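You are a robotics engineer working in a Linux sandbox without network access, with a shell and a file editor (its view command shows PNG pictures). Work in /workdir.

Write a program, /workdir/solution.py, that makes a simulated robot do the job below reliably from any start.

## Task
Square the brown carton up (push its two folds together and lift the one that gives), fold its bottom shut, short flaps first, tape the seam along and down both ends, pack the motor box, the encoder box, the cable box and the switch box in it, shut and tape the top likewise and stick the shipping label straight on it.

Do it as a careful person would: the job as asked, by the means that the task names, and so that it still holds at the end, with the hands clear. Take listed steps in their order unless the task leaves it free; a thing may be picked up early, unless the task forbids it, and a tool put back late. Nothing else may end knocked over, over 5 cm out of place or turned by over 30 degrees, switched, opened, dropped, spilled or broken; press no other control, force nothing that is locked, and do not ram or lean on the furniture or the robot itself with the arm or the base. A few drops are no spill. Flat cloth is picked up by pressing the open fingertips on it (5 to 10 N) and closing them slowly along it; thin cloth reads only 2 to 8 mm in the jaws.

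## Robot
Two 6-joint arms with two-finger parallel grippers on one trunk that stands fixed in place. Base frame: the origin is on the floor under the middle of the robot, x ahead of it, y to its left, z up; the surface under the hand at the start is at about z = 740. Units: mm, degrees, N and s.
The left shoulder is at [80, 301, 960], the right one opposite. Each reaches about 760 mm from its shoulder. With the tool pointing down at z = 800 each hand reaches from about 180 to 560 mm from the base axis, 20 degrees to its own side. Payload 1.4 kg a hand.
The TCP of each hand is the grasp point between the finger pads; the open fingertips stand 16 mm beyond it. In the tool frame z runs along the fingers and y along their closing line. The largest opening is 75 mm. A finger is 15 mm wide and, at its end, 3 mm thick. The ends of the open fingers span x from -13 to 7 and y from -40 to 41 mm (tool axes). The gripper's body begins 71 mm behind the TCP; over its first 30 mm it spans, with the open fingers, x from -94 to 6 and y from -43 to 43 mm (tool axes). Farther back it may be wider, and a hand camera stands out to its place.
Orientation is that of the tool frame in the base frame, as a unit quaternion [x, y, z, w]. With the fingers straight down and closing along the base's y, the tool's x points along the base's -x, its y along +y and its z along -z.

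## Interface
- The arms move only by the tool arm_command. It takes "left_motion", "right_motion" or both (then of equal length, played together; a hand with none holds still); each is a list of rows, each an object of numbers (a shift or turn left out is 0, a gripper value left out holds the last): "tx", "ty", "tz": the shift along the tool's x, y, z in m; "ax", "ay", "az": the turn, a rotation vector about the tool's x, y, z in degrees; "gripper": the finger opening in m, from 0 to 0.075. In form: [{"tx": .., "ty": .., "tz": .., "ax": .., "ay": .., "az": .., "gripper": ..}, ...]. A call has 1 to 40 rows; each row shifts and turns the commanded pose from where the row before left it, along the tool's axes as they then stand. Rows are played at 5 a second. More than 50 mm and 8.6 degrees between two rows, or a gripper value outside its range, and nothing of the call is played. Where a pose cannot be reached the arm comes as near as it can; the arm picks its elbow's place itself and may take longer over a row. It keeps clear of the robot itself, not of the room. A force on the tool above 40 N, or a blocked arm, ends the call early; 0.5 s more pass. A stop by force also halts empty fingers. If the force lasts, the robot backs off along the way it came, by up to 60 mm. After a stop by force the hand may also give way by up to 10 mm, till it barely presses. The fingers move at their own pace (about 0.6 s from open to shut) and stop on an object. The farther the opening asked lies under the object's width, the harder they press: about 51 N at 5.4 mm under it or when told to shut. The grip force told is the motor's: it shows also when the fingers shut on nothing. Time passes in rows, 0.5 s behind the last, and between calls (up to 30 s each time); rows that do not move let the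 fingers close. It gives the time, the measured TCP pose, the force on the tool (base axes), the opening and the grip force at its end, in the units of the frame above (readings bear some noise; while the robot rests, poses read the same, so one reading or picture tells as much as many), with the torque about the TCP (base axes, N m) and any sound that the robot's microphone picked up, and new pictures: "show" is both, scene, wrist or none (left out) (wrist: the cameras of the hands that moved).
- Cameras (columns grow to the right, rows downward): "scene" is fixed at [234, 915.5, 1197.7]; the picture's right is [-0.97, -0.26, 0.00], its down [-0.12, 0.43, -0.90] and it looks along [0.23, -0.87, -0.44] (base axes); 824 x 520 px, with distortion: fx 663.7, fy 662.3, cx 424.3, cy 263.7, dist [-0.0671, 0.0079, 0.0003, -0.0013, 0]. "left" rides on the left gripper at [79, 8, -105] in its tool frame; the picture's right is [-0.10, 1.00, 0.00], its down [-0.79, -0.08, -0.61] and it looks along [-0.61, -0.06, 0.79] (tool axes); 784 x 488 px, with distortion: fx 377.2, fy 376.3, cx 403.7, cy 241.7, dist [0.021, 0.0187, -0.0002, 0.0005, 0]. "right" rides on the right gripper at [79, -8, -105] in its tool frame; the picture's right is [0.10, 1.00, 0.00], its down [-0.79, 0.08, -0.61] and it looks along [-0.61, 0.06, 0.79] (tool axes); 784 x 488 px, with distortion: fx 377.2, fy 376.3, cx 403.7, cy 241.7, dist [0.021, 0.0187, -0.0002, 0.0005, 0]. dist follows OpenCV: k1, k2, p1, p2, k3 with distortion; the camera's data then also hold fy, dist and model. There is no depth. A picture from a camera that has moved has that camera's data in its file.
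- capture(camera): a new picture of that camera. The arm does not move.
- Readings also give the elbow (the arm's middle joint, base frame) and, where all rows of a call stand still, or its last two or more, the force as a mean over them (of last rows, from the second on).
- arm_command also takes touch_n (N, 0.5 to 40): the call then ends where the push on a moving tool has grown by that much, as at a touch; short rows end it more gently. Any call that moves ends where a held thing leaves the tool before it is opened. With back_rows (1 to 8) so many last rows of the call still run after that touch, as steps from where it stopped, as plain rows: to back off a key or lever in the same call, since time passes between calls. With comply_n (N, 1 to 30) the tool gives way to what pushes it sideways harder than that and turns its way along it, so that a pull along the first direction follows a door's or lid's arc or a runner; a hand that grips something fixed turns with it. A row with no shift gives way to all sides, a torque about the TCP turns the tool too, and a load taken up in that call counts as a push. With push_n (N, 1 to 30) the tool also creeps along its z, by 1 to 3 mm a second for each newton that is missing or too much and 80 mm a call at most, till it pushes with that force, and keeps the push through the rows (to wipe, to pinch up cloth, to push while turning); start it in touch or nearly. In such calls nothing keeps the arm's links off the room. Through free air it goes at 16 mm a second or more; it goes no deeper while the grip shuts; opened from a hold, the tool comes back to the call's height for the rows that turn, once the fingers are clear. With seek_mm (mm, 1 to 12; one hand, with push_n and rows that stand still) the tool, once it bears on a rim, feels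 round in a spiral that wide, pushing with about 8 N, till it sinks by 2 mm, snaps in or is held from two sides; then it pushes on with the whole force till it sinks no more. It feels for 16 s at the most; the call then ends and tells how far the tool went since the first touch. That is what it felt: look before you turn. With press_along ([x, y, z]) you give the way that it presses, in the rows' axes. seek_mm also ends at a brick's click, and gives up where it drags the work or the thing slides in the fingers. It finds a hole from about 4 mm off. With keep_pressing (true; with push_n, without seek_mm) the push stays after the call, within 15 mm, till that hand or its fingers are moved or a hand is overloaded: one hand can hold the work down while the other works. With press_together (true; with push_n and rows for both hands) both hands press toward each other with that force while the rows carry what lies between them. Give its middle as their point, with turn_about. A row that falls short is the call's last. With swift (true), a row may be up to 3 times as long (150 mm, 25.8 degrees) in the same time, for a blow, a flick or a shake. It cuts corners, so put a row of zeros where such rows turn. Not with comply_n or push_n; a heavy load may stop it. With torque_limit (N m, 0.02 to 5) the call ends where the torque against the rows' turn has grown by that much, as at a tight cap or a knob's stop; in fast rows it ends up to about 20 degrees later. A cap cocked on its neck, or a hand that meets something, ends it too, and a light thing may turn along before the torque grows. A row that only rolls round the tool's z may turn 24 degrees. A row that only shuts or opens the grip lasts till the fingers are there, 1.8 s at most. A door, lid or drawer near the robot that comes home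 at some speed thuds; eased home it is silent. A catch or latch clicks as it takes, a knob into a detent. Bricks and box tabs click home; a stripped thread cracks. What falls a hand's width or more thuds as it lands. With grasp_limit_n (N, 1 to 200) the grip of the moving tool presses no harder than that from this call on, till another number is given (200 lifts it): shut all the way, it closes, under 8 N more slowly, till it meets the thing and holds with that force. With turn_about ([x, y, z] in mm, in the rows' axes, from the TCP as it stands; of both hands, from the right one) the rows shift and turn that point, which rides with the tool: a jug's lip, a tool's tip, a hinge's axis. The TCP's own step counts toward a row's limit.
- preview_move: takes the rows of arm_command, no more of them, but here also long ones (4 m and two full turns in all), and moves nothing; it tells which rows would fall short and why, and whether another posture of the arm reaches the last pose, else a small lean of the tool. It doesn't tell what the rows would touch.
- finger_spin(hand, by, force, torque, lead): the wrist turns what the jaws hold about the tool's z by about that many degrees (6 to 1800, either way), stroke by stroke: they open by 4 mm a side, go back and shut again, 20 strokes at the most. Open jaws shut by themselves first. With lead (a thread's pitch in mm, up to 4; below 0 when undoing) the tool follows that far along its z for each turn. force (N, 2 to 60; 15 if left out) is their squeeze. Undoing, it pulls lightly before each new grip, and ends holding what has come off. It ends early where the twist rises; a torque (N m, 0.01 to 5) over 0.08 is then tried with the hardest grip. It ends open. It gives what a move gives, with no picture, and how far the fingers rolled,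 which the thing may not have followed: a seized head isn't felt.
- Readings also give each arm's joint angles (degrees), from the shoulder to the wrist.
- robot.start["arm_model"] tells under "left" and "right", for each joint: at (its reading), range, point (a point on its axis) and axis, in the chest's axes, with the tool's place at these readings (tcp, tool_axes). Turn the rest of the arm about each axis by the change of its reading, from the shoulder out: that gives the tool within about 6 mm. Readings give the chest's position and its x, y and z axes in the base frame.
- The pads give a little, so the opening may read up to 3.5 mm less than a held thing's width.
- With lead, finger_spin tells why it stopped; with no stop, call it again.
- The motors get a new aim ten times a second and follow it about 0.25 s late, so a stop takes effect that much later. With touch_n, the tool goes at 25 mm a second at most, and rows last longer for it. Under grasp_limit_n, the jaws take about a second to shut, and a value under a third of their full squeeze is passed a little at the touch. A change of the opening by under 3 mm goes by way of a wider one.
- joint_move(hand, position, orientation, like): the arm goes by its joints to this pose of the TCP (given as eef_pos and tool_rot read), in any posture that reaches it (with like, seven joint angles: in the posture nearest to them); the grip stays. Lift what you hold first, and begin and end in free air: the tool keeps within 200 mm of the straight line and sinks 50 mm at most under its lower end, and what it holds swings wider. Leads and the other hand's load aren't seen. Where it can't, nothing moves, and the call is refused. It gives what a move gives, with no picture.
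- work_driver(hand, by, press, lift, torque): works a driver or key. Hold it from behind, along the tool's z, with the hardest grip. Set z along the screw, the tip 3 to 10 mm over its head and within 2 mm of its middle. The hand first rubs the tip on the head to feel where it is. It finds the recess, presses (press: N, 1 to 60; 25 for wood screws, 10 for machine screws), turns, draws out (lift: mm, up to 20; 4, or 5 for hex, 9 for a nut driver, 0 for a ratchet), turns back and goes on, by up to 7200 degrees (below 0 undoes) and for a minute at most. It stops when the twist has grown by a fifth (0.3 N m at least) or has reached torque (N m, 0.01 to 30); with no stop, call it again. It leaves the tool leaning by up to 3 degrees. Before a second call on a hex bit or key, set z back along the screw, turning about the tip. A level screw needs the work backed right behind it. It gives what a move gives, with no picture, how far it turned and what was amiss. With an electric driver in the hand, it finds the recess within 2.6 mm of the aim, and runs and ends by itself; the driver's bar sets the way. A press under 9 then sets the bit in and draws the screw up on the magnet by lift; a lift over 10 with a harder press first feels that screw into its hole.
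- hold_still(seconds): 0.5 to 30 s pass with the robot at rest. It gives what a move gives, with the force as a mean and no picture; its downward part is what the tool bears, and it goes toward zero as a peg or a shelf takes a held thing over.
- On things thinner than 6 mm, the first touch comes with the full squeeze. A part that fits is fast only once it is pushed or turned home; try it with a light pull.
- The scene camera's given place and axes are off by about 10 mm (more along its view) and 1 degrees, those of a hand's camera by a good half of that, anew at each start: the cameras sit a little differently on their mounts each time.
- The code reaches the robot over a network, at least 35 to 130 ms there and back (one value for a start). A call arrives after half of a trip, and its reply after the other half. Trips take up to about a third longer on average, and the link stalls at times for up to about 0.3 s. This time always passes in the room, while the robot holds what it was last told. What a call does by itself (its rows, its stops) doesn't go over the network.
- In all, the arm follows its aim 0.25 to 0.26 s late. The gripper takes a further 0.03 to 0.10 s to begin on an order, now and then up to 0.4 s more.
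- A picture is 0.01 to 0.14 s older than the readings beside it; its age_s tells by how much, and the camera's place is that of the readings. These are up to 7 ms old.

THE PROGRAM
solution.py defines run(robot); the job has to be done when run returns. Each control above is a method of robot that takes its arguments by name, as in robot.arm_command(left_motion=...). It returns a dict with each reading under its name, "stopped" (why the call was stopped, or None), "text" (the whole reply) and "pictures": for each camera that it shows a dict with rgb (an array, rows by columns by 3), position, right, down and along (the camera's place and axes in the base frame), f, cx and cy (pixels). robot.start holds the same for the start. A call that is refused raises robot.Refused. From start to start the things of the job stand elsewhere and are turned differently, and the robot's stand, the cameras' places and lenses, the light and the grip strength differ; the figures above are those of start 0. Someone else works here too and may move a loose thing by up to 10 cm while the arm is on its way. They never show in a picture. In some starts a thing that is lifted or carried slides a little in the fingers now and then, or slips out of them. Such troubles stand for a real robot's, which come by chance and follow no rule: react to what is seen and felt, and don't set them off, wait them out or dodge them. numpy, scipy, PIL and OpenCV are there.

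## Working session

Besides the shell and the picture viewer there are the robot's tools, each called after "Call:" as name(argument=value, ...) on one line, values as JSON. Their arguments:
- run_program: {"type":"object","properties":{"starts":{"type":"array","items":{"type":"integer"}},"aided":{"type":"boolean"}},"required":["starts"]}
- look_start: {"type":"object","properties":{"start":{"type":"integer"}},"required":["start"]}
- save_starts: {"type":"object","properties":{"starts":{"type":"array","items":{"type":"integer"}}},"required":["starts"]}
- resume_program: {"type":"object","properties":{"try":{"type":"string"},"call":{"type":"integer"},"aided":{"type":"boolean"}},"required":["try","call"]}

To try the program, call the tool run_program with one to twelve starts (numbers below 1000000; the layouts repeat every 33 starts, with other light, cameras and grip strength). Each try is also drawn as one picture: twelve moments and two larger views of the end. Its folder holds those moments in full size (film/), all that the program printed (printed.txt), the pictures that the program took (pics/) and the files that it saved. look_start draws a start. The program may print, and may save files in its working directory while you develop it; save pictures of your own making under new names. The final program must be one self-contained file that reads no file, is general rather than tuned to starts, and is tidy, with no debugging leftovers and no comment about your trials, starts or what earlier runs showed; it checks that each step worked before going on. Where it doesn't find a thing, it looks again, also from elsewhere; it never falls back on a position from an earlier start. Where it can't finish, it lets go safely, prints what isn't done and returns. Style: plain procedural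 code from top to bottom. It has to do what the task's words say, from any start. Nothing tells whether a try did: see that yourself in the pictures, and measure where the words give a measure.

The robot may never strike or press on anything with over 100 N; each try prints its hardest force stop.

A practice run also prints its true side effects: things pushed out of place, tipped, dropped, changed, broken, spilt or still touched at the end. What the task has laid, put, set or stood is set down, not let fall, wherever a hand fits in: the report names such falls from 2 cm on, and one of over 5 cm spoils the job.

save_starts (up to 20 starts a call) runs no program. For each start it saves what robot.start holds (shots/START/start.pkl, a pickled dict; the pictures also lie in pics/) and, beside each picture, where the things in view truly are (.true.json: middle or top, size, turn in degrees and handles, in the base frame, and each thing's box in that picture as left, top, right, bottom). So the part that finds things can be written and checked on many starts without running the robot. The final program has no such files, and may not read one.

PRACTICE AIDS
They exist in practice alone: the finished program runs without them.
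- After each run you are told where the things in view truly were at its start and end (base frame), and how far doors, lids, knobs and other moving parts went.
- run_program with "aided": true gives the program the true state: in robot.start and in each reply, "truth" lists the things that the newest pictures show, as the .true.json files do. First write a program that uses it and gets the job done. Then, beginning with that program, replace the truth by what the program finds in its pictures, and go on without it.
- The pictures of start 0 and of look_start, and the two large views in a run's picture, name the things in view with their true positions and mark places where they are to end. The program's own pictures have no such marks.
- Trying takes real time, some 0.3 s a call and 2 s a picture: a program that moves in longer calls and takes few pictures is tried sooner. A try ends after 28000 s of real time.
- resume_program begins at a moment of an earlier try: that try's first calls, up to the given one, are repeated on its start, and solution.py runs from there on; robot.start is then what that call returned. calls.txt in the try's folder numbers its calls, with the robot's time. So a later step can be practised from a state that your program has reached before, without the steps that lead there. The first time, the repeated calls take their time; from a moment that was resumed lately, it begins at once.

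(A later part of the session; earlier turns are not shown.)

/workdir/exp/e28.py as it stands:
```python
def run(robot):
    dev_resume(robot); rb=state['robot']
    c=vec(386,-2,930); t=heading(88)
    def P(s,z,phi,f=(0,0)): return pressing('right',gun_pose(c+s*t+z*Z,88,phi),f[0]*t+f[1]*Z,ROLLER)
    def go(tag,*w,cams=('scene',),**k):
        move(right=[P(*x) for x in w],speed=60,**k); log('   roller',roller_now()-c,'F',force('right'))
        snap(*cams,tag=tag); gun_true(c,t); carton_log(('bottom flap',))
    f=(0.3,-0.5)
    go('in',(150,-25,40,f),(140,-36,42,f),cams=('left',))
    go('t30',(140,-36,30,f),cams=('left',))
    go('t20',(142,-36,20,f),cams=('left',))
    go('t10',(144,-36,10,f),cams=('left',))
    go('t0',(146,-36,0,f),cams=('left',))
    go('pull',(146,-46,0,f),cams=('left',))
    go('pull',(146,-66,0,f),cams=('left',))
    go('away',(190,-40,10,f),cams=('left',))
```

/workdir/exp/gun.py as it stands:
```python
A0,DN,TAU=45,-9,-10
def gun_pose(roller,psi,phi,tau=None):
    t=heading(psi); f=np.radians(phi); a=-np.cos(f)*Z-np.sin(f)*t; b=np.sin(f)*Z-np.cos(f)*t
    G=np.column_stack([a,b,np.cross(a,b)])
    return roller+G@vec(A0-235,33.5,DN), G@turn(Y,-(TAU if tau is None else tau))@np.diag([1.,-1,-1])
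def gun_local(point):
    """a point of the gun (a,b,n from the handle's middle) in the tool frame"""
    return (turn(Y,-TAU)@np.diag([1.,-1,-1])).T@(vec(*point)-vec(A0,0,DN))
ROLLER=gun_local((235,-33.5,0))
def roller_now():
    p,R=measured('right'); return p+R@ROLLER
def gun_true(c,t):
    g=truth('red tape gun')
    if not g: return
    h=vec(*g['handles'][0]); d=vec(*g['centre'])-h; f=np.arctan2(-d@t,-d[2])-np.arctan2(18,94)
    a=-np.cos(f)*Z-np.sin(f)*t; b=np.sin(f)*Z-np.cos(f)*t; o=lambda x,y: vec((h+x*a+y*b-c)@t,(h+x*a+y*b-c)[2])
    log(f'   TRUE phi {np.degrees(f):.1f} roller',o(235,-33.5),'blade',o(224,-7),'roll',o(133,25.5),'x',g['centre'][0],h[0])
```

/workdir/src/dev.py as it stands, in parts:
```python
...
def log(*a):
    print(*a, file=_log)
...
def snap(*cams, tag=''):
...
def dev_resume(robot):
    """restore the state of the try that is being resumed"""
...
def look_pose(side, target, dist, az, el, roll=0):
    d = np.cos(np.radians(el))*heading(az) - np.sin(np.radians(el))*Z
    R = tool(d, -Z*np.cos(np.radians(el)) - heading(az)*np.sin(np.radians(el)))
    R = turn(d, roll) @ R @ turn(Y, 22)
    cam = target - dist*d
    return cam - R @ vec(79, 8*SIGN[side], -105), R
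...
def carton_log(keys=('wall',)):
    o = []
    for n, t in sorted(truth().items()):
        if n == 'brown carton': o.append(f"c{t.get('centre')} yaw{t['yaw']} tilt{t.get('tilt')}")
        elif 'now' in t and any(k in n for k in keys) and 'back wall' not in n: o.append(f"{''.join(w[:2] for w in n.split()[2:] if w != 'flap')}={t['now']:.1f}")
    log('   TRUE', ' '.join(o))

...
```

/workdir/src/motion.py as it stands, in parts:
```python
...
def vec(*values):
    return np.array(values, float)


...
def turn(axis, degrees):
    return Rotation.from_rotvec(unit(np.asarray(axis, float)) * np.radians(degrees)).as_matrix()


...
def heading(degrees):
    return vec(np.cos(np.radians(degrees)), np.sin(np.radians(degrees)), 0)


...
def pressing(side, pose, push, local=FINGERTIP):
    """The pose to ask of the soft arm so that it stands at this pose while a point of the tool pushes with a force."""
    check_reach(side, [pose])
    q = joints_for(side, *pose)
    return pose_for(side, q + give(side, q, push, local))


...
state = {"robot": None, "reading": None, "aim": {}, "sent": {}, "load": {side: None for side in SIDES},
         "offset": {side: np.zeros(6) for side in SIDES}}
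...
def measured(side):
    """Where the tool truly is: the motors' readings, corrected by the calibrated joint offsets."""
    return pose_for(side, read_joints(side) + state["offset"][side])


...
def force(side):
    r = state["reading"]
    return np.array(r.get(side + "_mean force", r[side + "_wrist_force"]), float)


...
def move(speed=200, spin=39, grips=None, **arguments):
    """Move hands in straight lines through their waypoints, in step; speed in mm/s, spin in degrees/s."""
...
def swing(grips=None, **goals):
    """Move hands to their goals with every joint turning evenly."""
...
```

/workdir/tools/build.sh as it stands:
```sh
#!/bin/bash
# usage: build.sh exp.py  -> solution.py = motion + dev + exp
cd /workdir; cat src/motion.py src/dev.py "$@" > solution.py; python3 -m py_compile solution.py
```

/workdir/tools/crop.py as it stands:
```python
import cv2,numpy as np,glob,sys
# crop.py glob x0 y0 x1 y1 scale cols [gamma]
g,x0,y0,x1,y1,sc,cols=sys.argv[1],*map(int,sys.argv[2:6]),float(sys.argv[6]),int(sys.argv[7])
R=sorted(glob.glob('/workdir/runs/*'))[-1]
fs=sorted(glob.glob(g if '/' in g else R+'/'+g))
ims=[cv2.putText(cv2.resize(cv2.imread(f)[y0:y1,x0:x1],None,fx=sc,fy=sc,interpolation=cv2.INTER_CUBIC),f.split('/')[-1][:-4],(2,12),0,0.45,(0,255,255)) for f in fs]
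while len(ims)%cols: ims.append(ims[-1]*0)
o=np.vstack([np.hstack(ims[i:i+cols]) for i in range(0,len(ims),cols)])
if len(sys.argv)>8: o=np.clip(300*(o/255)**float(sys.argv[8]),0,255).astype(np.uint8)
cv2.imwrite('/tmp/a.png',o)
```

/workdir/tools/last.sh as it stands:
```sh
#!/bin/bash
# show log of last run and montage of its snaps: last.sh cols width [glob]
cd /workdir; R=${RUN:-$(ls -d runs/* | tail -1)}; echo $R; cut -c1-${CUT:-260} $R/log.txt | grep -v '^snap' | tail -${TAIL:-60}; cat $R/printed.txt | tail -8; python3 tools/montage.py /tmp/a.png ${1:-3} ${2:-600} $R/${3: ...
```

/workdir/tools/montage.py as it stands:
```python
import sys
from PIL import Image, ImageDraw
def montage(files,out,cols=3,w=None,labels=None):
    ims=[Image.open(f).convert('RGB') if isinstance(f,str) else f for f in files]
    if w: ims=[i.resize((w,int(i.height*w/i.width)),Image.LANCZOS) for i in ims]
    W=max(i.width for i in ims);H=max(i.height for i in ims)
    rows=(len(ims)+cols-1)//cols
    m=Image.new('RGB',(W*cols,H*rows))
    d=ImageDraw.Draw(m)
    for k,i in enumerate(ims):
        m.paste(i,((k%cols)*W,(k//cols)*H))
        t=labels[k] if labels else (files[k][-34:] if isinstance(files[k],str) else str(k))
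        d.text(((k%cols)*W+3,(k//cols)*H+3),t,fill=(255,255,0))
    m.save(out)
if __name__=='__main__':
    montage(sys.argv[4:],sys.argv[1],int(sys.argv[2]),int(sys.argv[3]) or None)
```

View /tmp/a.png

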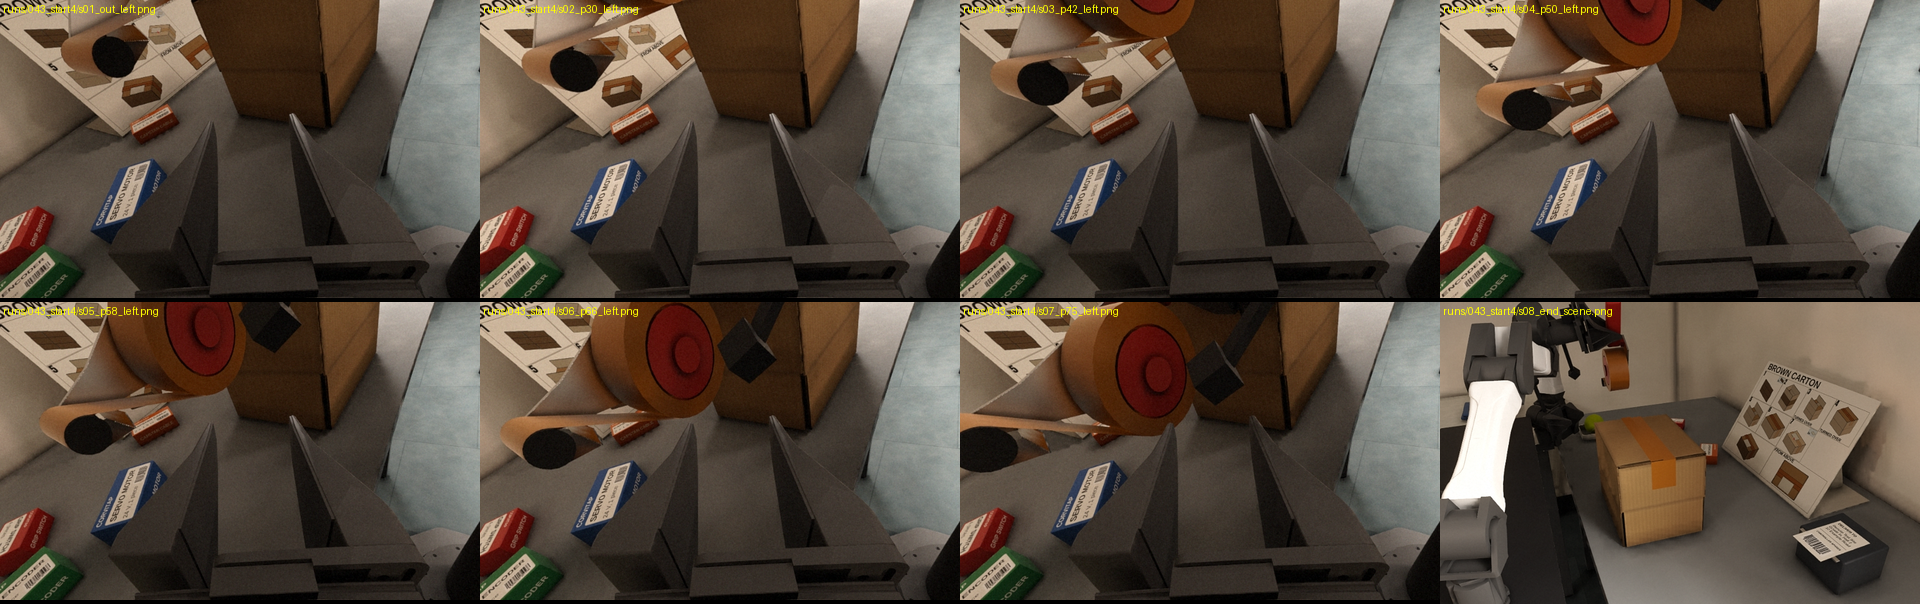

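```bash
cd /workdir; cat > exp/cut.py <<'E'
def cut_test(steps,c=vec(386,-2,930),t=heading(88),speed=40,edge=121):
    rb=state['robot']; rb.quiet=True
    for s,z,phi in steps:
        move(right=pressing('right',gun_pose(c+s*t+z*Z,88,phi),0.5*t,ROLLER),speed=speed,spin=15)
        r=roller_now()-c; p,R=measured('right'); a=(R@turn(Y,-TAU)@np.diag([1.,-1,-1]))[:,0]; a=R@(turn(Y,-TAU)@np.diag([1.,-1,-1])).T@X
        f=np.degrees(np.arctan2(-a@t,-a[2]))-1; d=vec(r@t-3-edge,r[2]-4); L=np.linalg.norm(d)
        th=np.degrees(np.arctan2(d[0],-d[1])-np.arcsin(12/L))+f
        txt=state['reading']['text']; heard=[l for l in txt.split('\n') if 'heard' in l]
        log(f'#{rb.n} {d} phi {f:.0f} span {L:.0f} theta {th:.0f} F',force('right'),heard)
        if 'snap' in txt: break
    rb.quiet=False
E
cat > exp/e30.py <<'E'
def run(robot):
    dev_resume(robot)
    cut_test([(193,-20,5),(200,0,0)]+[(200+8*k,0,-2.2*k) for k in range(1,16)])
    snap('left','scene'); gun_true(vec(386,-2,930),heading(88))
E
tools/build.sh exp/gun.py exp/cut.py exp/e30.py
```

```text
(no output)
```

Call:
resume_program(try="042_start4", call=140)

```text
start 4: the program crashed; ended at 171 s after 5 calls; force stops 0; side effects: tape gun is still touched; picture: runs/044_start4/film.png
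truly, at the start (base frame, mm): brown carton middle [430.0, 105.0, 742.0], turned -90.0 degrees; motor box middle [492.0, 329.0, 760.0], turned -51.0 degrees; brown carton inside top [385.0, 105.0, 828.0], turned -90.0 degrees; encoder box middle [512.0, 459.0, 757.0], turned -89.0 degrees; cable box middle [634.0, 184.0, 754.0], turned -118.0 degrees; switch box middle [625.0, 440.0, 755.0], turned 146.0 degrees; shipping label middle [625.0, -335.0, 815.0], turned -90.0 degrees; tennis ball middle [360.0, 500.0, 777.0], turned -90.0 degrees; brown carton back bottom flap middle [336.0, -65.0, 752.0], turned to 0.0 degrees (shut 90.0, open 0.0); brown carton right bottom flap middle [340.0, -100.0, 745.0], turned to -0.0 degrees (shut 90.0, open 0.0); white dish middle [360.0, 500.0, 751.0], turned -90.0 degrees; brown carton back wall middle [430.0, -65.0, 752.0], turned to 178.0 degrees (shut 90.0, open 0.0); brown carton front bottom flap middle [336.0, 105.0, 742.0], turned to 0.0 degrees (shut 90.0, open 0.0); brown carton right wall middle [430.0, -100.0, 745.0], turned to 2.0 degrees (shut 90.0, open 0.0); blue shorts middle [26.0, 643.0, 766.0], its own corners (two of the hem, then the upper outer ends) [[76.0, 628.0, 741.0], [-6.0, 598.0, 741.0], [-17.0, 655.0, 761.0], [-9.0, 674.0, 741.0]], the middle of its top edge [-56.0, 623.0, 759.0], 28% lying open; brown carton left bottom flap middle [340.0, 140.0, 749.0], turned to 0.0 degrees (shut 90.0, open 0.0)
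truly, at the end (base frame, mm): brown carton middle [298.0, 1.0, 876.0], turned -92.0 degrees; motor box middle [492.0, 329.0, 760.0], turned -51.0 degrees; brown carton inside top [384.0, -2.0, 921.0], turned -92.0 degrees; encoder box middle [512.0, 459.0, 757.0], turned -89.0 degrees; cable box middle [634.0, 184.0, 754.0], turned -118.0 degrees; switch box middle [625.0, 440.0, 755.0], turned 146.0 degrees; shipping label middle [625.0, -335.0, 815.0], turned -90.0 degrees; red tape gun middle [378.0, 150.0, 1070.0], turned 43.0 degrees; brown carton left wall middle [388.0, 117.0, 876.0], turned to 87.8 degrees (shut 90.0, open 0.0); brown carton left bottom flap middle [385.0, 74.0, 922.0], turned to 91.5 degrees (shut 90.0, open 0.0); brown carton left top flap middle [388.0, 117.0, 787.0], turned to -0.0 degrees (shut 90.0, open 0.0); tennis ball middle [360.0, 500.0, 777.0], turned -90.0 degrees; brown carton front bottom flap middle [341.0, 0.0, 927.0], turned to 90.3 degrees (shut 90.0, open 0.0); white dish middle [360.0, 500.0, 751.0], turned -90.0 degrees; brown carton back bottom flap middle [428.0, -9.0, 927.0], turned to 90.1 degrees (shut 90.0, open 0.0); brown carton front top flap middle [298.0, 1.0, 783.0], turned to 0.2 degrees (shut 90.0, open 0.0)
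truly, parts that move: brown carton back bottom flap turns from 90 (shut) to 0 (open) degrees: 0 at the start, 0 to 90.1 on the way, 90.1 at the end; brown carton right bottom flap turns from 90 (shut) to 0 (open) degrees: -0 at the start, -0 to -0 on the way, -0 at the end; brown carton back wall turns from 90 (shut) to 0 (open) degrees: 178 at the start, 92.2 to 178 on the way, 92.2 at the end; brown carton front bottom flap turns from 90 (shut) to 0 (open) degrees: 0 at the start, 0 to 90.3 on the way, 90.3 at the end; brown carton right wall turns from 90 (shut) to 0 (open) degrees: 2 at the start, 2 to 2 on the way, 2 at the end; brown carton left bottom flap turns from 90 (shut) to 0 (open) degrees: 0 at the start, 0 to 91.5 on the way, 91.5 at the end; brown carton left wall turns from 90 (shut) to 0 (open) degrees: 87.8 at the start, 87.8 to 87.8 on the way, 87.8 at the end; brown carton left top flap turns from 90 (shut) to 0 (open) degrees: -0 at the start, -0 to -0 on the way, -0 at the end
Traceback (most recent call last):
  File "solution.py", line 382, in run
    snap('left','scene'); gun_true(vec(386,-2,930),heading(88))
                          ~~~~~~~~^^^^^^^^^^^^^^^^^^^^^^^^^^^^^
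  File "solution.py", line 363, in gun_true
    g=truth('red tape gun')
  File "solution.py", line 289, in truth
    T = {t['name']: t for t in state['robot'].truth}
                               ^^^^^^^^^^^^^^^^^^^^
TypeError: 'NoneType' object is not iterable
```

```bash
cd /workdir; CUT=200 tools/last.sh 2 800 | grep -v '^left\|^chest'
```

```text
runs/044_start4
resumed /workdir/runs/042_start4/states.pkl 140
#141 [ 74.7 -22.3] phi 2 span 78 theta 67 F [ 0.4  3.1 -4.5] []
#142 [84. -1.] phi -3 span 84 theta 78 F [ 0.   2.7 -4.5] []
#143 [89.7  1.9] phi -5 span 90 theta 78 F [ 0.1 -0.9 -2.8] ['heard: snap']
    snap('left','scene'); gun_true(vec(386,-2,930),heading(88))
                          ~~~~~~~~^^^^^^^^^^^^^^^^^^^^^^^^^^^^^
  File "solution.py", line 363, in gun_true
    g=truth('red tape gun')
  File "solution.py", line 289, in truth
    T = {t['name']: t for t in state['robot'].truth}
                               ^^^^^^^^^^^^^^^^^^^^
TypeError: 'NoneType' object is not iterable
```

```bash
cd /workdir; python3 - <<'E'
import cv2,numpy as np
a=cv2.imread('runs/044_start4/s01__left.png')[0:160,200:560]; b=cv2.imread('runs/044_start4/s02__scene.png')[100:330,220:480]
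c=cv2.imread('runs/043_start4/s08_end_scene.png')[100:330,220:480]; d=cv2.imread('runs/043_start4/s03_p42_left.png')[0:160,20:380]
r=lambda x,w: cv2.resize(x,(w,int(w*x.shape[0]/x.shape[1])),interpolation=cv2.INTER_CUBIC)
o=np.vstack([np.hstack([r(a,900),r(d,900)]),np.hstack([r(b,900),r(c,900)])])
cv2.imwrite('/tmp/a.png',np.clip(300*(o/255)**0.6,0,255).astype(np.uint8))
E
```

```text
(no output)
```

View /tmp/a.png

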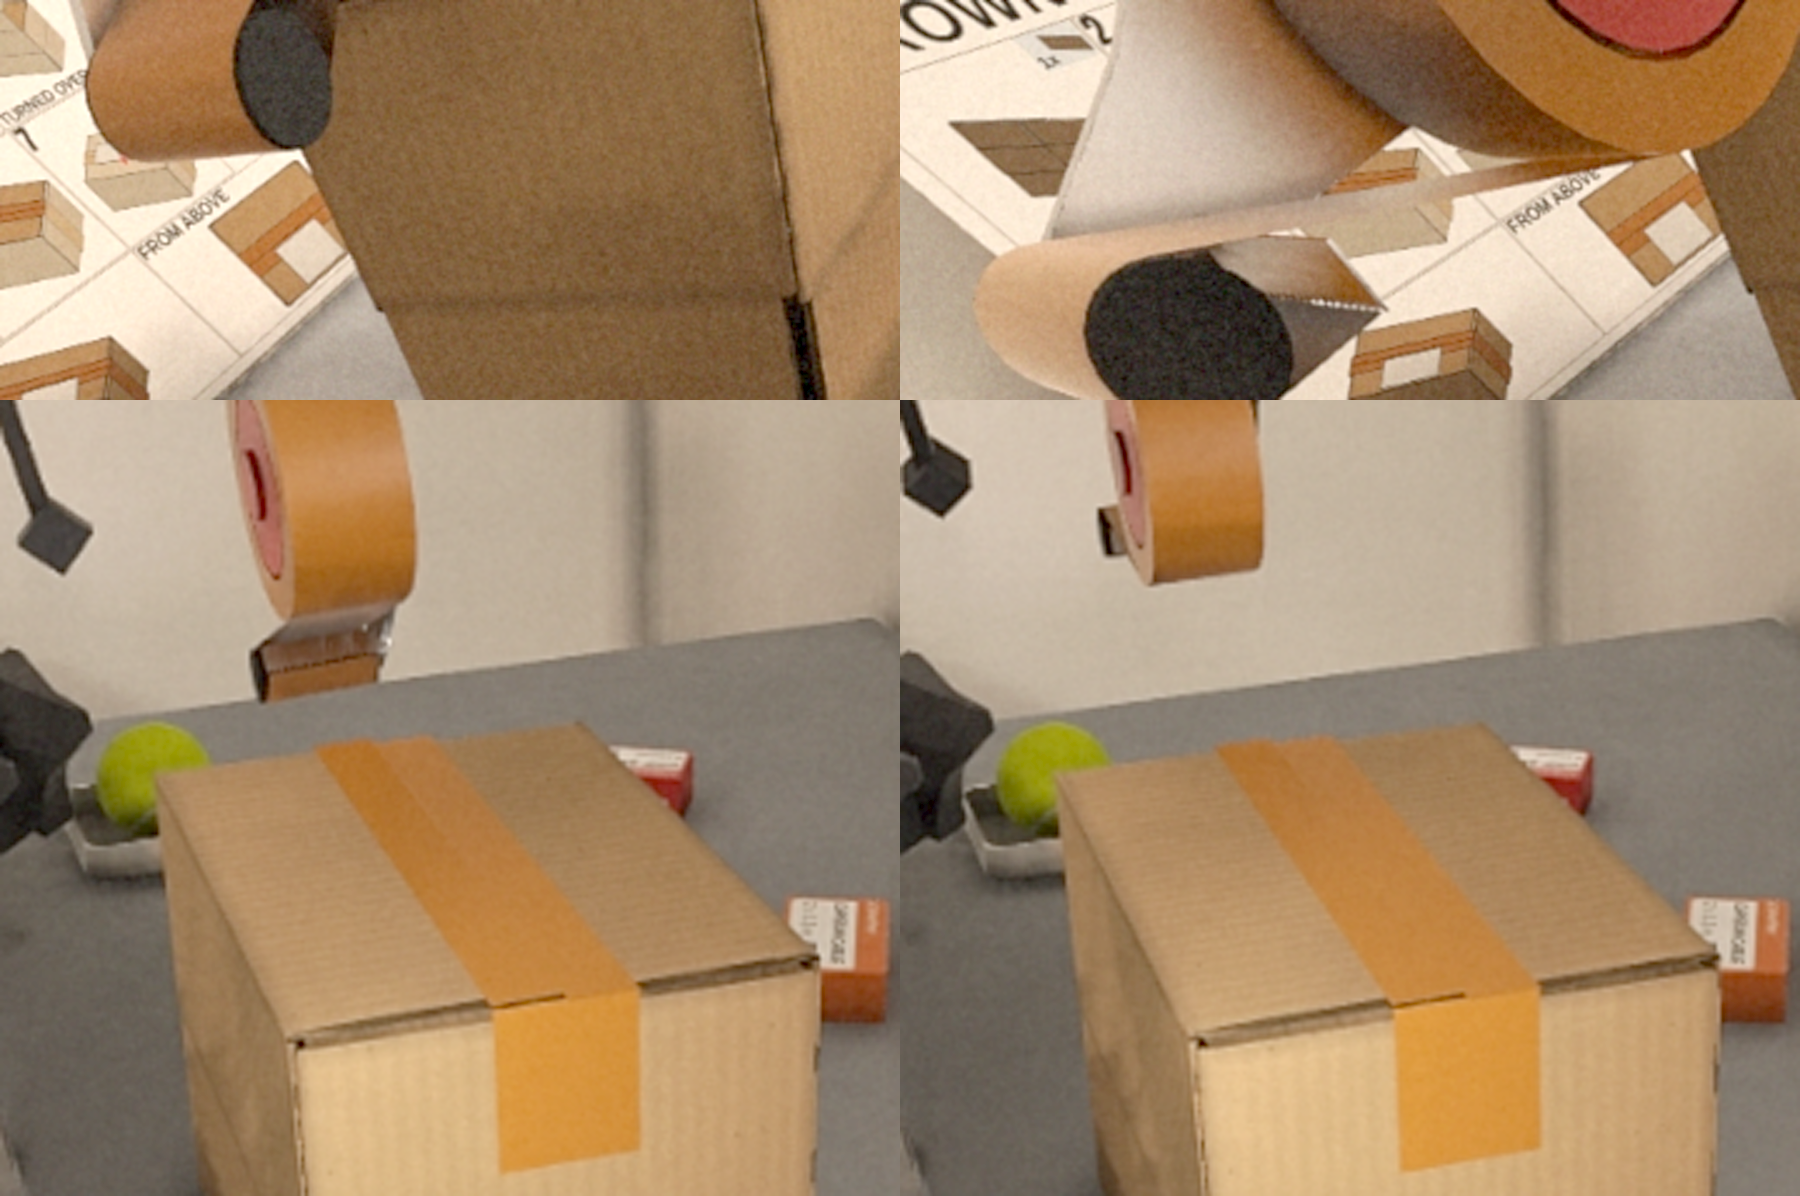

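```bash
cd /workdir; cat > exp/e31.py <<'E'
def run(robot):
    dev_resume(robot); c=vec(386,-2,930); t=heading(88)
    move(right=gun_pose(c+200*t+80*Z,88,0)); move(right=gun_pose(c-200*t+80*Z,88,0))
    p,R=measured('left'); move(left=(p+vec(40,0,40),R))
    swing(left=look_pose('left',c+130*t-20*Z,230,-65,15),grips={'left':75})
    snap('left','scene')
E
tools/build.sh exp/gun.py exp/cut.py exp/e31.py
```

```text
(no output)
```

Call:
resume_program(try="044_start4", call=143, aided=true)

```text
start 4: the program ran to its end; ended at 183 s after 6 calls; force stops 0; side effects: tape gun is still touched; picture: runs/045_start4/film.png
truly, at the start (base frame, mm): brown carton middle [430.0, 105.0, 742.0], turned -90.0 degrees; motor box middle [492.0, 329.0, 760.0], turned -51.0 degrees; brown carton inside top [385.0, 105.0, 828.0], turned -90.0 degrees; encoder box middle [512.0, 459.0, 757.0], turned -89.0 degrees; cable box middle [634.0, 184.0, 754.0], turned -118.0 degrees; switch box middle [625.0, 440.0, 755.0], turned 146.0 degrees; shipping label middle [625.0, -335.0, 815.0], turned -90.0 degrees; tennis ball middle [360.0, 500.0, 777.0], turned -90.0 degrees; brown carton back bottom flap middle [336.0, -65.0, 752.0], turned to 0.0 degrees (shut 90.0, open 0.0); brown carton right bottom flap middle [340.0, -100.0, 745.0], turned to -0.0 degrees (shut 90.0, open 0.0); white dish middle [360.0, 500.0, 751.0], turned -90.0 degrees; brown carton back wall middle [430.0, -65.0, 752.0], turned to 178.0 degrees (shut 90.0, open 0.0); brown carton front bottom flap middle [336.0, 105.0, 742.0], turned to 0.0 degrees (shut 90.0, open 0.0); brown carton right wall middle [430.0, -100.0, 745.0], turned to 2.0 degrees (shut 90.0, open 0.0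); blue shorts middle [26.0, 643.0, 766.0], its own corners (two of the hem, then the upper outer ends) [[76.0, 628.0, 741.0], [-6.0, 598.0, 741.0], [-17.0, 655.0, 761.0], [-9.0, 674.0, 741.0]], the middle of its top edge [-56.0, 623.0, 759.0], 28% lying open; brown carton left bottom flap middle [340.0, 140.0, 749.0], turned to 0.0 degrees (shut 90.0, open 0.0)
truly, at the end (base frame, mm): brown carton middle [298.0, 1.0, 876.0], turned -92.0 degrees; brown carton inside top [384.0, -2.0, 921.0], turned -92.0 degrees; cable box middle [634.0, 184.0, 754.0], turned -118.0 degrees; switch box middle [625.0, 440.0, 755.0], turned 146.0 degrees; shipping label middle [625.0, -335.0, 815.0], turned -90.0 degrees; red tape gun middle [365.0, -257.0, 1161.0], turned -5.0 degrees; brown carton left wall middle [388.0, 117.0, 876.0], turned to 87.8 degrees (shut 90.0, open 0.0); brown carton left bottom flap middle [385.0, 74.0, 922.0], turned to 91.5 degrees (shut 90.0, open 0.0); brown carton left top flap middle [388.0, 117.0, 787.0], turned to -0.0 degrees (shut 90.0, open 0.0); brown carton front bottom flap middle [341.0, 0.0, 927.0], turned to 90.3 degrees (shut 90.0, open 0.0); brown carton back bottom flap middle [428.0, -9.0, 927.0], turned to 90.1 degrees (shut 90.0, open 0.0); brown carton back wall middle [471.0, -10.0, 876.0], turned to 92.2 degrees (shut 90.0, open 0.0); brown carton front top flap middle [298.0, 1.0, 783.0], turned to 0.2 degrees (shut 90.0, open 0.0); brown carton right bottom flap middle [384.0, -84.0, 923.0], turned to 90.3 degrees (shut 90.0, open 0.0); brown carton back top flap middle [470.0, -10.0, 783.0], turned to 1.6 degrees (shut 90.0, open 0.0); tennis ball middle [360.0, 500.0, 777.0], turned -90.0 degrees
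truly, parts that move: brown carton back bottom flap turns from 90 (shut) to 0 (open) degrees: 0 at the start, 0 to 90.1 on the way, 90.1 at the end; brown carton right bottom flap turns from 90 (shut) to 0 (open) degrees: -0 at the start, -0 to 90.3 on the way, 90.3 at the end; brown carton back wall turns from 90 (shut) to 0 (open) degrees: 178 at the start, 92.2 to 178 on the way, 92.2 at the end; brown carton front bottom flap turns from 90 (shut) to 0 (open) degrees: 0 at the start, 0 to 90.3 on the way, 90.3 at the end; brown carton right wall turns from 90 (shut) to 0 (open) degrees: 2 at the start, 2 to 2 on the way, 2 at the end; brown carton left bottom flap turns from 90 (shut) to 0 (open) degrees: 0 at the start, 0 to 91.5 on the way, 91.5 at the end; brown carton left wall turns from 90 (shut) to 0 (open) degrees: 87.8 at the start, 87.8 to 87.8 on the way, 87.8 at the end; brown carton left top flap turns from 90 (shut) to 0 (open) degrees: -0 at the start, -0 to -0 on the way, -0 at the end
```

```bash
cd /workdir; CUT=200 tools/last.sh 2 900 | grep -v '^left\|^chest'
```

```text
runs/045_start4
resumed /workdir/runs/044_start4/states.pkl 143
#144 t=172.4 rt=1  R[ 398.2  164.9 1195.6] e[-2.6  0.8 -4.4] F[-1.8 -5.5 -7.1] w21.8 
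#145 t=174.9 rt=5  R[ 382.4 -240.7 1209. ] e[-4.5 -5.   9. ] F[ 0.8  0.9 -2.9] w21.8 
#146 t=175.9 rt=7  L[312.6 294.8 923.9] e[-1.9  0.9 -2.1] F[-1.5  1.1 -2.6] w43.7 
#147 t=182.5 rt=15  L[347.3 209.9 968.6] e[ 2.3  3.1 -0.8] F[1.2 0.9 0. ] w74.9 
```

View /tmp/a.png

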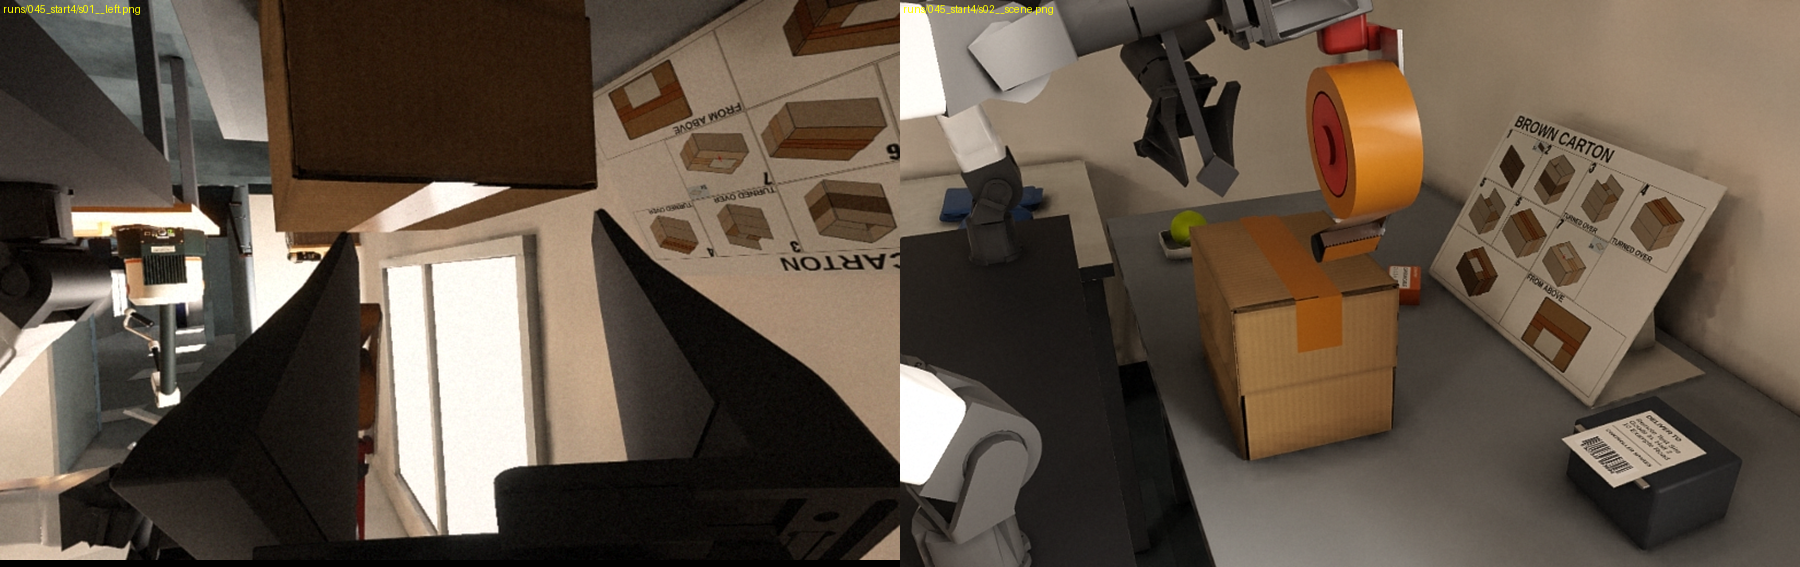

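```bash
cd /workdir; python3 - <<'E'
s=open('exp/e28.py').read()
a=s.index("    go('in'")
s=s[:a]+'''    go('in',(150,-12,42,f),(128,-12,45,f),cams=('left',))
    go('down',(126,-35,47,f),cams=('left',))
    go('down',(123,-58,49,f),cams=('left',))
    cut_test([(135+10*k,-58,49-3*k) for k in range(3)])
    snap('left',tag='out'); gun_true(c,t)
    cut_test([(135+10*k,-58,49-3*k) for k in range(3,14)])
    snap('left',tag='out'); gun_true(c,t); carton_log()
'''
open('exp/e32.py','w').write(s)
E
tools/build.sh exp/gun.py exp/cut.py exp/e32.py
```

```text
(no output)
```

Call:
resume_program(try="039_start4", call=125, aided=true)

```text
start 4: the program ran to its end; ended at 167 s after 14 calls; force stops 0; side effects: tape gun is still touched; picture: runs/046_start4/film.png
truly, at the start (base frame, mm): brown carton middle [430.0, 105.0, 742.0], turned -90.0 degrees; motor box middle [492.0, 329.0, 760.0], turned -51.0 degrees; brown carton inside top [385.0, 105.0, 828.0], turned -90.0 degrees; encoder box middle [512.0, 459.0, 757.0], turned -89.0 degrees; cable box middle [634.0, 184.0, 754.0], turned -118.0 degrees; switch box middle [625.0, 440.0, 755.0], turned 146.0 degrees; shipping label middle [625.0, -335.0, 815.0], turned -90.0 degrees; tennis ball middle [360.0, 500.0, 777.0], turned -90.0 degrees; brown carton back bottom flap middle [336.0, -65.0, 752.0], turned to 0.0 degrees (shut 90.0, open 0.0); brown carton right bottom flap middle [340.0, -100.0, 745.0], turned to -0.0 degrees (shut 90.0, open 0.0); white dish middle [360.0, 500.0, 751.0], turned -90.0 degrees; brown carton back wall middle [430.0, -65.0, 752.0], turned to 178.0 degrees (shut 90.0, open 0.0); brown carton front bottom flap middle [336.0, 105.0, 742.0], turned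 to 0.0 degrees (shut 90.0, open 0.0); brown carton right wall middle [430.0, -100.0, 745.0], turned to 2.0 degrees (shut 90.0, open 0.0); blue shorts middle [26.0, 643.0, 766.0], its own corners (two of the hem, then the upper outer ends) [[76.0, 628.0, 741.0], [-6.0, 598.0, 741.0], [-17.0, 655.0, 761.0], [-9.0, 674.0, 741.0]], the middle of its top edge [-56.0, 623.0, 759.0], 28% lying open; brown carton left bottom flap middle [340.0, 140.0, 749.0], turned to 0.0 degrees (shut 90.0, open 0.0)
truly, at the end (base frame, mm): brown carton middle [296.0, -10.0, 876.0], turned -91.0 degrees; motor box middle [492.0, 329.0, 760.0], turned -51.0 degrees; brown carton inside top [383.0, -12.0, 921.0], turned -91.0 degrees; encoder box middle [512.0, 459.0, 757.0], turned -89.0 degrees; cable box middle [634.0, 184.0, 754.0], turned -118.0 degrees; switch box middle [625.0, 440.0, 755.0], turned 146.0 degrees; shipping label middle [625.0, -335.0, 815.0], turned -90.0 degrees; red tape gun middle [385.0, 214.0, 1022.0], turned -86.0 degrees; brown carton left wall middle [385.0, 107.0, 876.0], turned to 87.8 degrees (shut 90.0, open 0.0); brown carton left top flap middle [385.0, 107.0, 787.0], turned to -0.0 degrees (shut 90.0, open 0.0); tennis ball middle [360.0, 500.0, 777.0], turned -90.0 degrees; white dish middle [360.0, 500.0, 751.0], turned -90.0 degrees; brown carton front bottom flap middle [339.0, -11.0, 927.0], turned to 90.3 degrees (shut 90.0, open 0.0); brown carton back bottom flap middle [427.0, -19.0, 927.0], turned to 90.2 degrees (shut 90.0, open 0.0); brown carton front top flap middle [296.0, -10.0, 783.0], turned to 0.2 degrees (shut 90.0, open 0.0); brown carton back wall middle [470.0, -19.0, 876.0], turned to 92.2 degrees (shut 90.0, open 0.0)
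truly, parts that move: brown carton back bottom flap turns from 90 (shut) to 0 (open) degrees: 0 at the start, 0 to 90.2 on the way, 90.2 at the end; brown carton right bottom flap turns from 90 (shut) to 0 (open) degrees: -0 at the start, -0 to -0 on the way, -0 at the end; brown carton back wall turns from 90 (shut) to 0 (open) degrees: 178 at the start, 92.2 to 178 on the way, 92.2 at the end; brown carton front bottom flap turns from 90 (shut) to 0 (open) degrees: 0 at the start, 0 to 90.3 on the way, 90.3 at the end; brown carton right wall turns from 90 (shut) to 0 (open) degrees: 2 at the start, 2 to 2 on the way, 2 at the end; brown carton left bottom flap turns from 90 (shut) to 0 (open) degrees: 0 at the start, 0 to 91.5 on the way, 91.5 at the end; brown carton left wall turns from 90 (shut) to 0 (open) degrees: 87.8 at the start, 87.8 to 87.8 on the way, 87.8 at the end; brown carton left top flap turns from 90 (shut) to 0 (open) degrees: -0 at the start, -0 to -0 on the way, -0 at the end
```

```bash
cd /workdir; CUT=200 tools/last.sh 4 480 | grep -v '^left\|^chest'; python3 tools/crop.py 's*left.png' 200 0 560 160 1.7 3 0.6
```

```text
runs/046_start4
resumed /workdir/runs/039_start4/states.pkl 125
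#126 t=158.6 rt=3  R[ 399.7  236.2 1071.1] e[-3.1 -1.2 -3. ] F[ 1.4  7.2 -4.3] w21.8 
   roller [  2.3 134.  -21.1] F [ 1.4  7.2 -4.3]
   TRUE phi 43.1 roller [130.5 -25.5] blade [118.6   0.7] roll [157.1  89.3] x 380.0 379.0
   TRUE c[297.0, -4.0, 876.0] yaw-91.0 tilt90 babo=90.2 frbo=90.3 lebo=91.5
#128 t=159.8 rt=8  R[ 399.3  237.6 1054.7] e[-3.6 -3.3  7.4] F[-0.2 -0.4 -2.9] w21.8 
   roller [  2.9 132.5 -35.7] F [-0.2 -0.4 -2.9]
   TRUE phi 43.9 roller [128.6 -38.5] blade [117.2 -12.1] roll [156.9  75.9] x 380.0 379.0
   TRUE c[296.0, -6.0, 876.0] yaw-91.0 tilt90 babo=90.2 frbo=90.3
#130 t=161.1 rt=12  R[ 399.3  240.8 1027. ] e[-3.6 -2.2  6.8] F[-0.9 -1.9 -3.3] w21.8 
   roller [  2.6 129.3 -58.9] F [-0.9 -1.9 -3.3]
   TRUE phi 46.6 roller [123.8 -61.8] blade [113.6 -35. ] roll [157.5  51.2] x 381.0 380.0
   TRUE c[296.0, -10.0, 876.0] yaw-91.0 tilt90 babo=90.2 frbo=90.3
#132 [ 14.4 -59.5] phi 46 span 61 theta 48 F [-0.7 -3.5 -5. ] []
#133 [ 26.4 -61.4] phi 43 span 67 theta 56 F [-1.  -9.4 -3.7] []
#134 [ 34.6 -59.9] phi 40 span 69 theta 60 F [ -1.  -10.6  -3.6] []
   TRUE phi 40.9 roller [155.1 -59.5] blade [142.3 -33.8] roll [177.3  56.2] x 385.0 383.0
#136 [ 44.9 -61.1] phi 37 span 76 theta 64 F [-0.8 -1.9 -3.7] []
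   LOW MARGIN right 0.7 [ 403.1  262.  1045.5] [ 73.3  80.8  16.9 -29.7 -67.4 -56.9]
#137 [ 54.9 -58.9] phi 34 span 81 theta 68 F [-1.9 -9.4 -2.7] []
   LOW MARGIN right -1.6 [ 402.6  261.1 1054.8] [ 73.4  81.1  14.6 -29.8 -67.7 -55. ]
#138 [ 66.6 -54.4] phi 30 span 86 theta 73 F [ 0.6  5.2 -5.2] ['heard: snap']
   TRUE phi 31.5 roller [185.3 -55.8] blade [168.5 -32.6] roll [188.4  62. ] x 385.0 383.0
   TRUE c[296.0, -10.0, 876.0] yaw-91.0 tilt90 lewa=87.8
```

View /tmp/a.png

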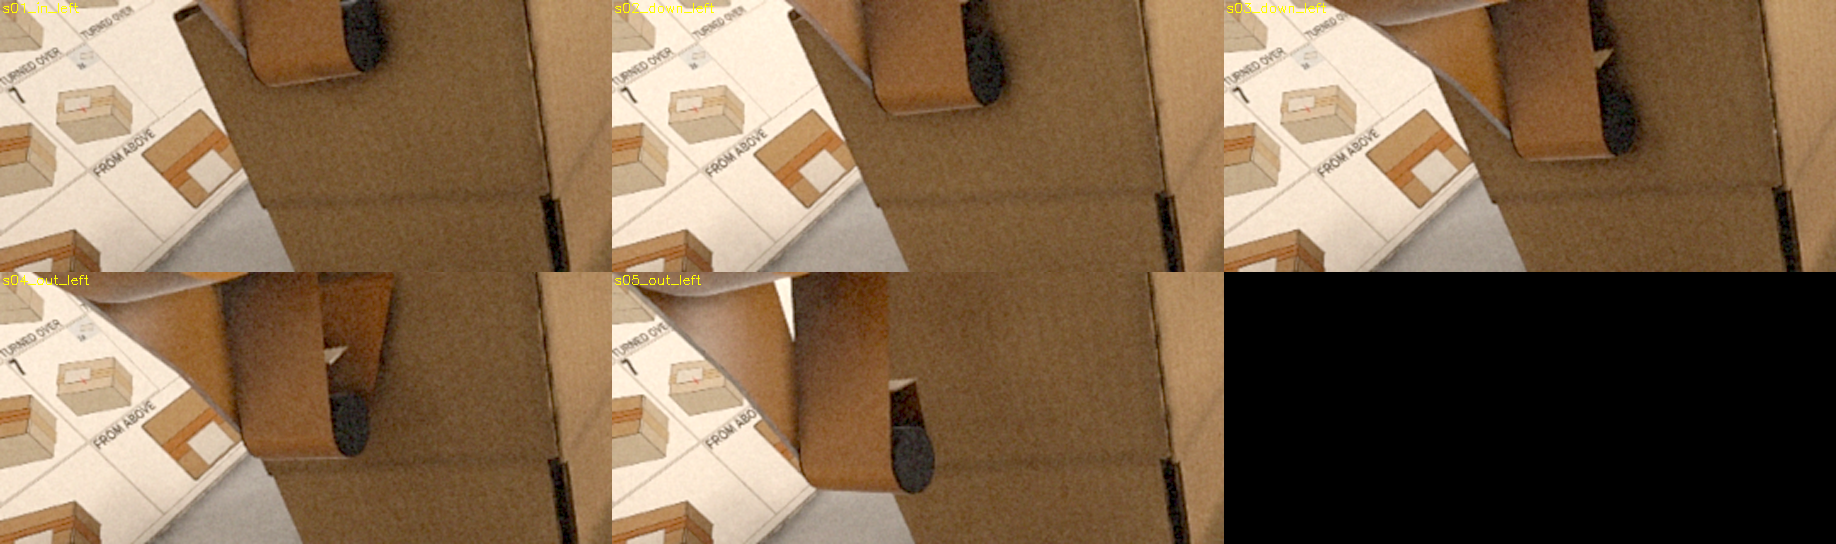

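```bash
cd /workdir
cat tools/tops.py | head -40; nproc; free -g | head -2; python3 -c "import numba" 2>&1; which gcc g++
```

```text
from calib import *
from camfit import fit
tiles=[]
for i in range(33):
    s=pickle.load(open(f'../shots/{i}/start.pkl','rb')); c=s['pictures']['scene']
    x,n,e=fit(c,json.load(open(f'../shots/{i}/pics/000_scene.true.json'))['things'])
    if e>1.2: x=x*0
    pos=c['position']+x[:3]; R=Rotation.from_rotvec(x[3:]).as_matrix()@axes(c)
    gy,gx=np.meshgrid(np.arange(650,-650,-3.3),np.arange(900,50,-3.3))
    u=proj(c,np.c_[gx.ravel(),gy.ravel(),np.full(gx.size,745)],pos,R).astype(np.float32)
    o=cv2.remap(c['rgb'][...,::-1].copy(),u[:,0].reshape(gx.shape),u[:,1].reshape(gx.shape),cv2.INTER_LINEAR); o=(255*(o/255)**0.7).astype(np.uint8)
    for X_ in range(200,900,200):
        for Y_ in range(-600,601,200): cv2.drawMarker(o,(int((650-Y_)/3.3),int((900-X_)/3.3)),(255,255,0) if Y_==0 and X_==400 else (0,255,0),0,7)
    cv2.putText(o,str(i),(3,14),0,0.55,(0,255,255),2); tiles.append(o)
tiles+= [tiles[0]*0]*2
cv2.imwrite('/tmp/a.png',np.vstack([np.hstack(tiles[r*5:r*5+5]) for r in range(7)]))
2
               total        used        free      shared  buff/cache   available
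Mem:               3           0           3           0           0           3
Traceback (most recent call last):
  File "<string>", line 1, in <module>
    import numba
ModuleNotFoundError: No module named 'numba'which: no gcc in (/usr/local/sbin:/usr/local/bin:/usr/sbin:/usr/bin:/sbin:/bin)
which: no g++ in (/usr/local/sbin:/usr/local/bin:/usr/sbin:/usr/bin:/sbin:/bin)
```

```bash
cd /workdir/tools; python3 tops.py
```

```text
(no output)
```

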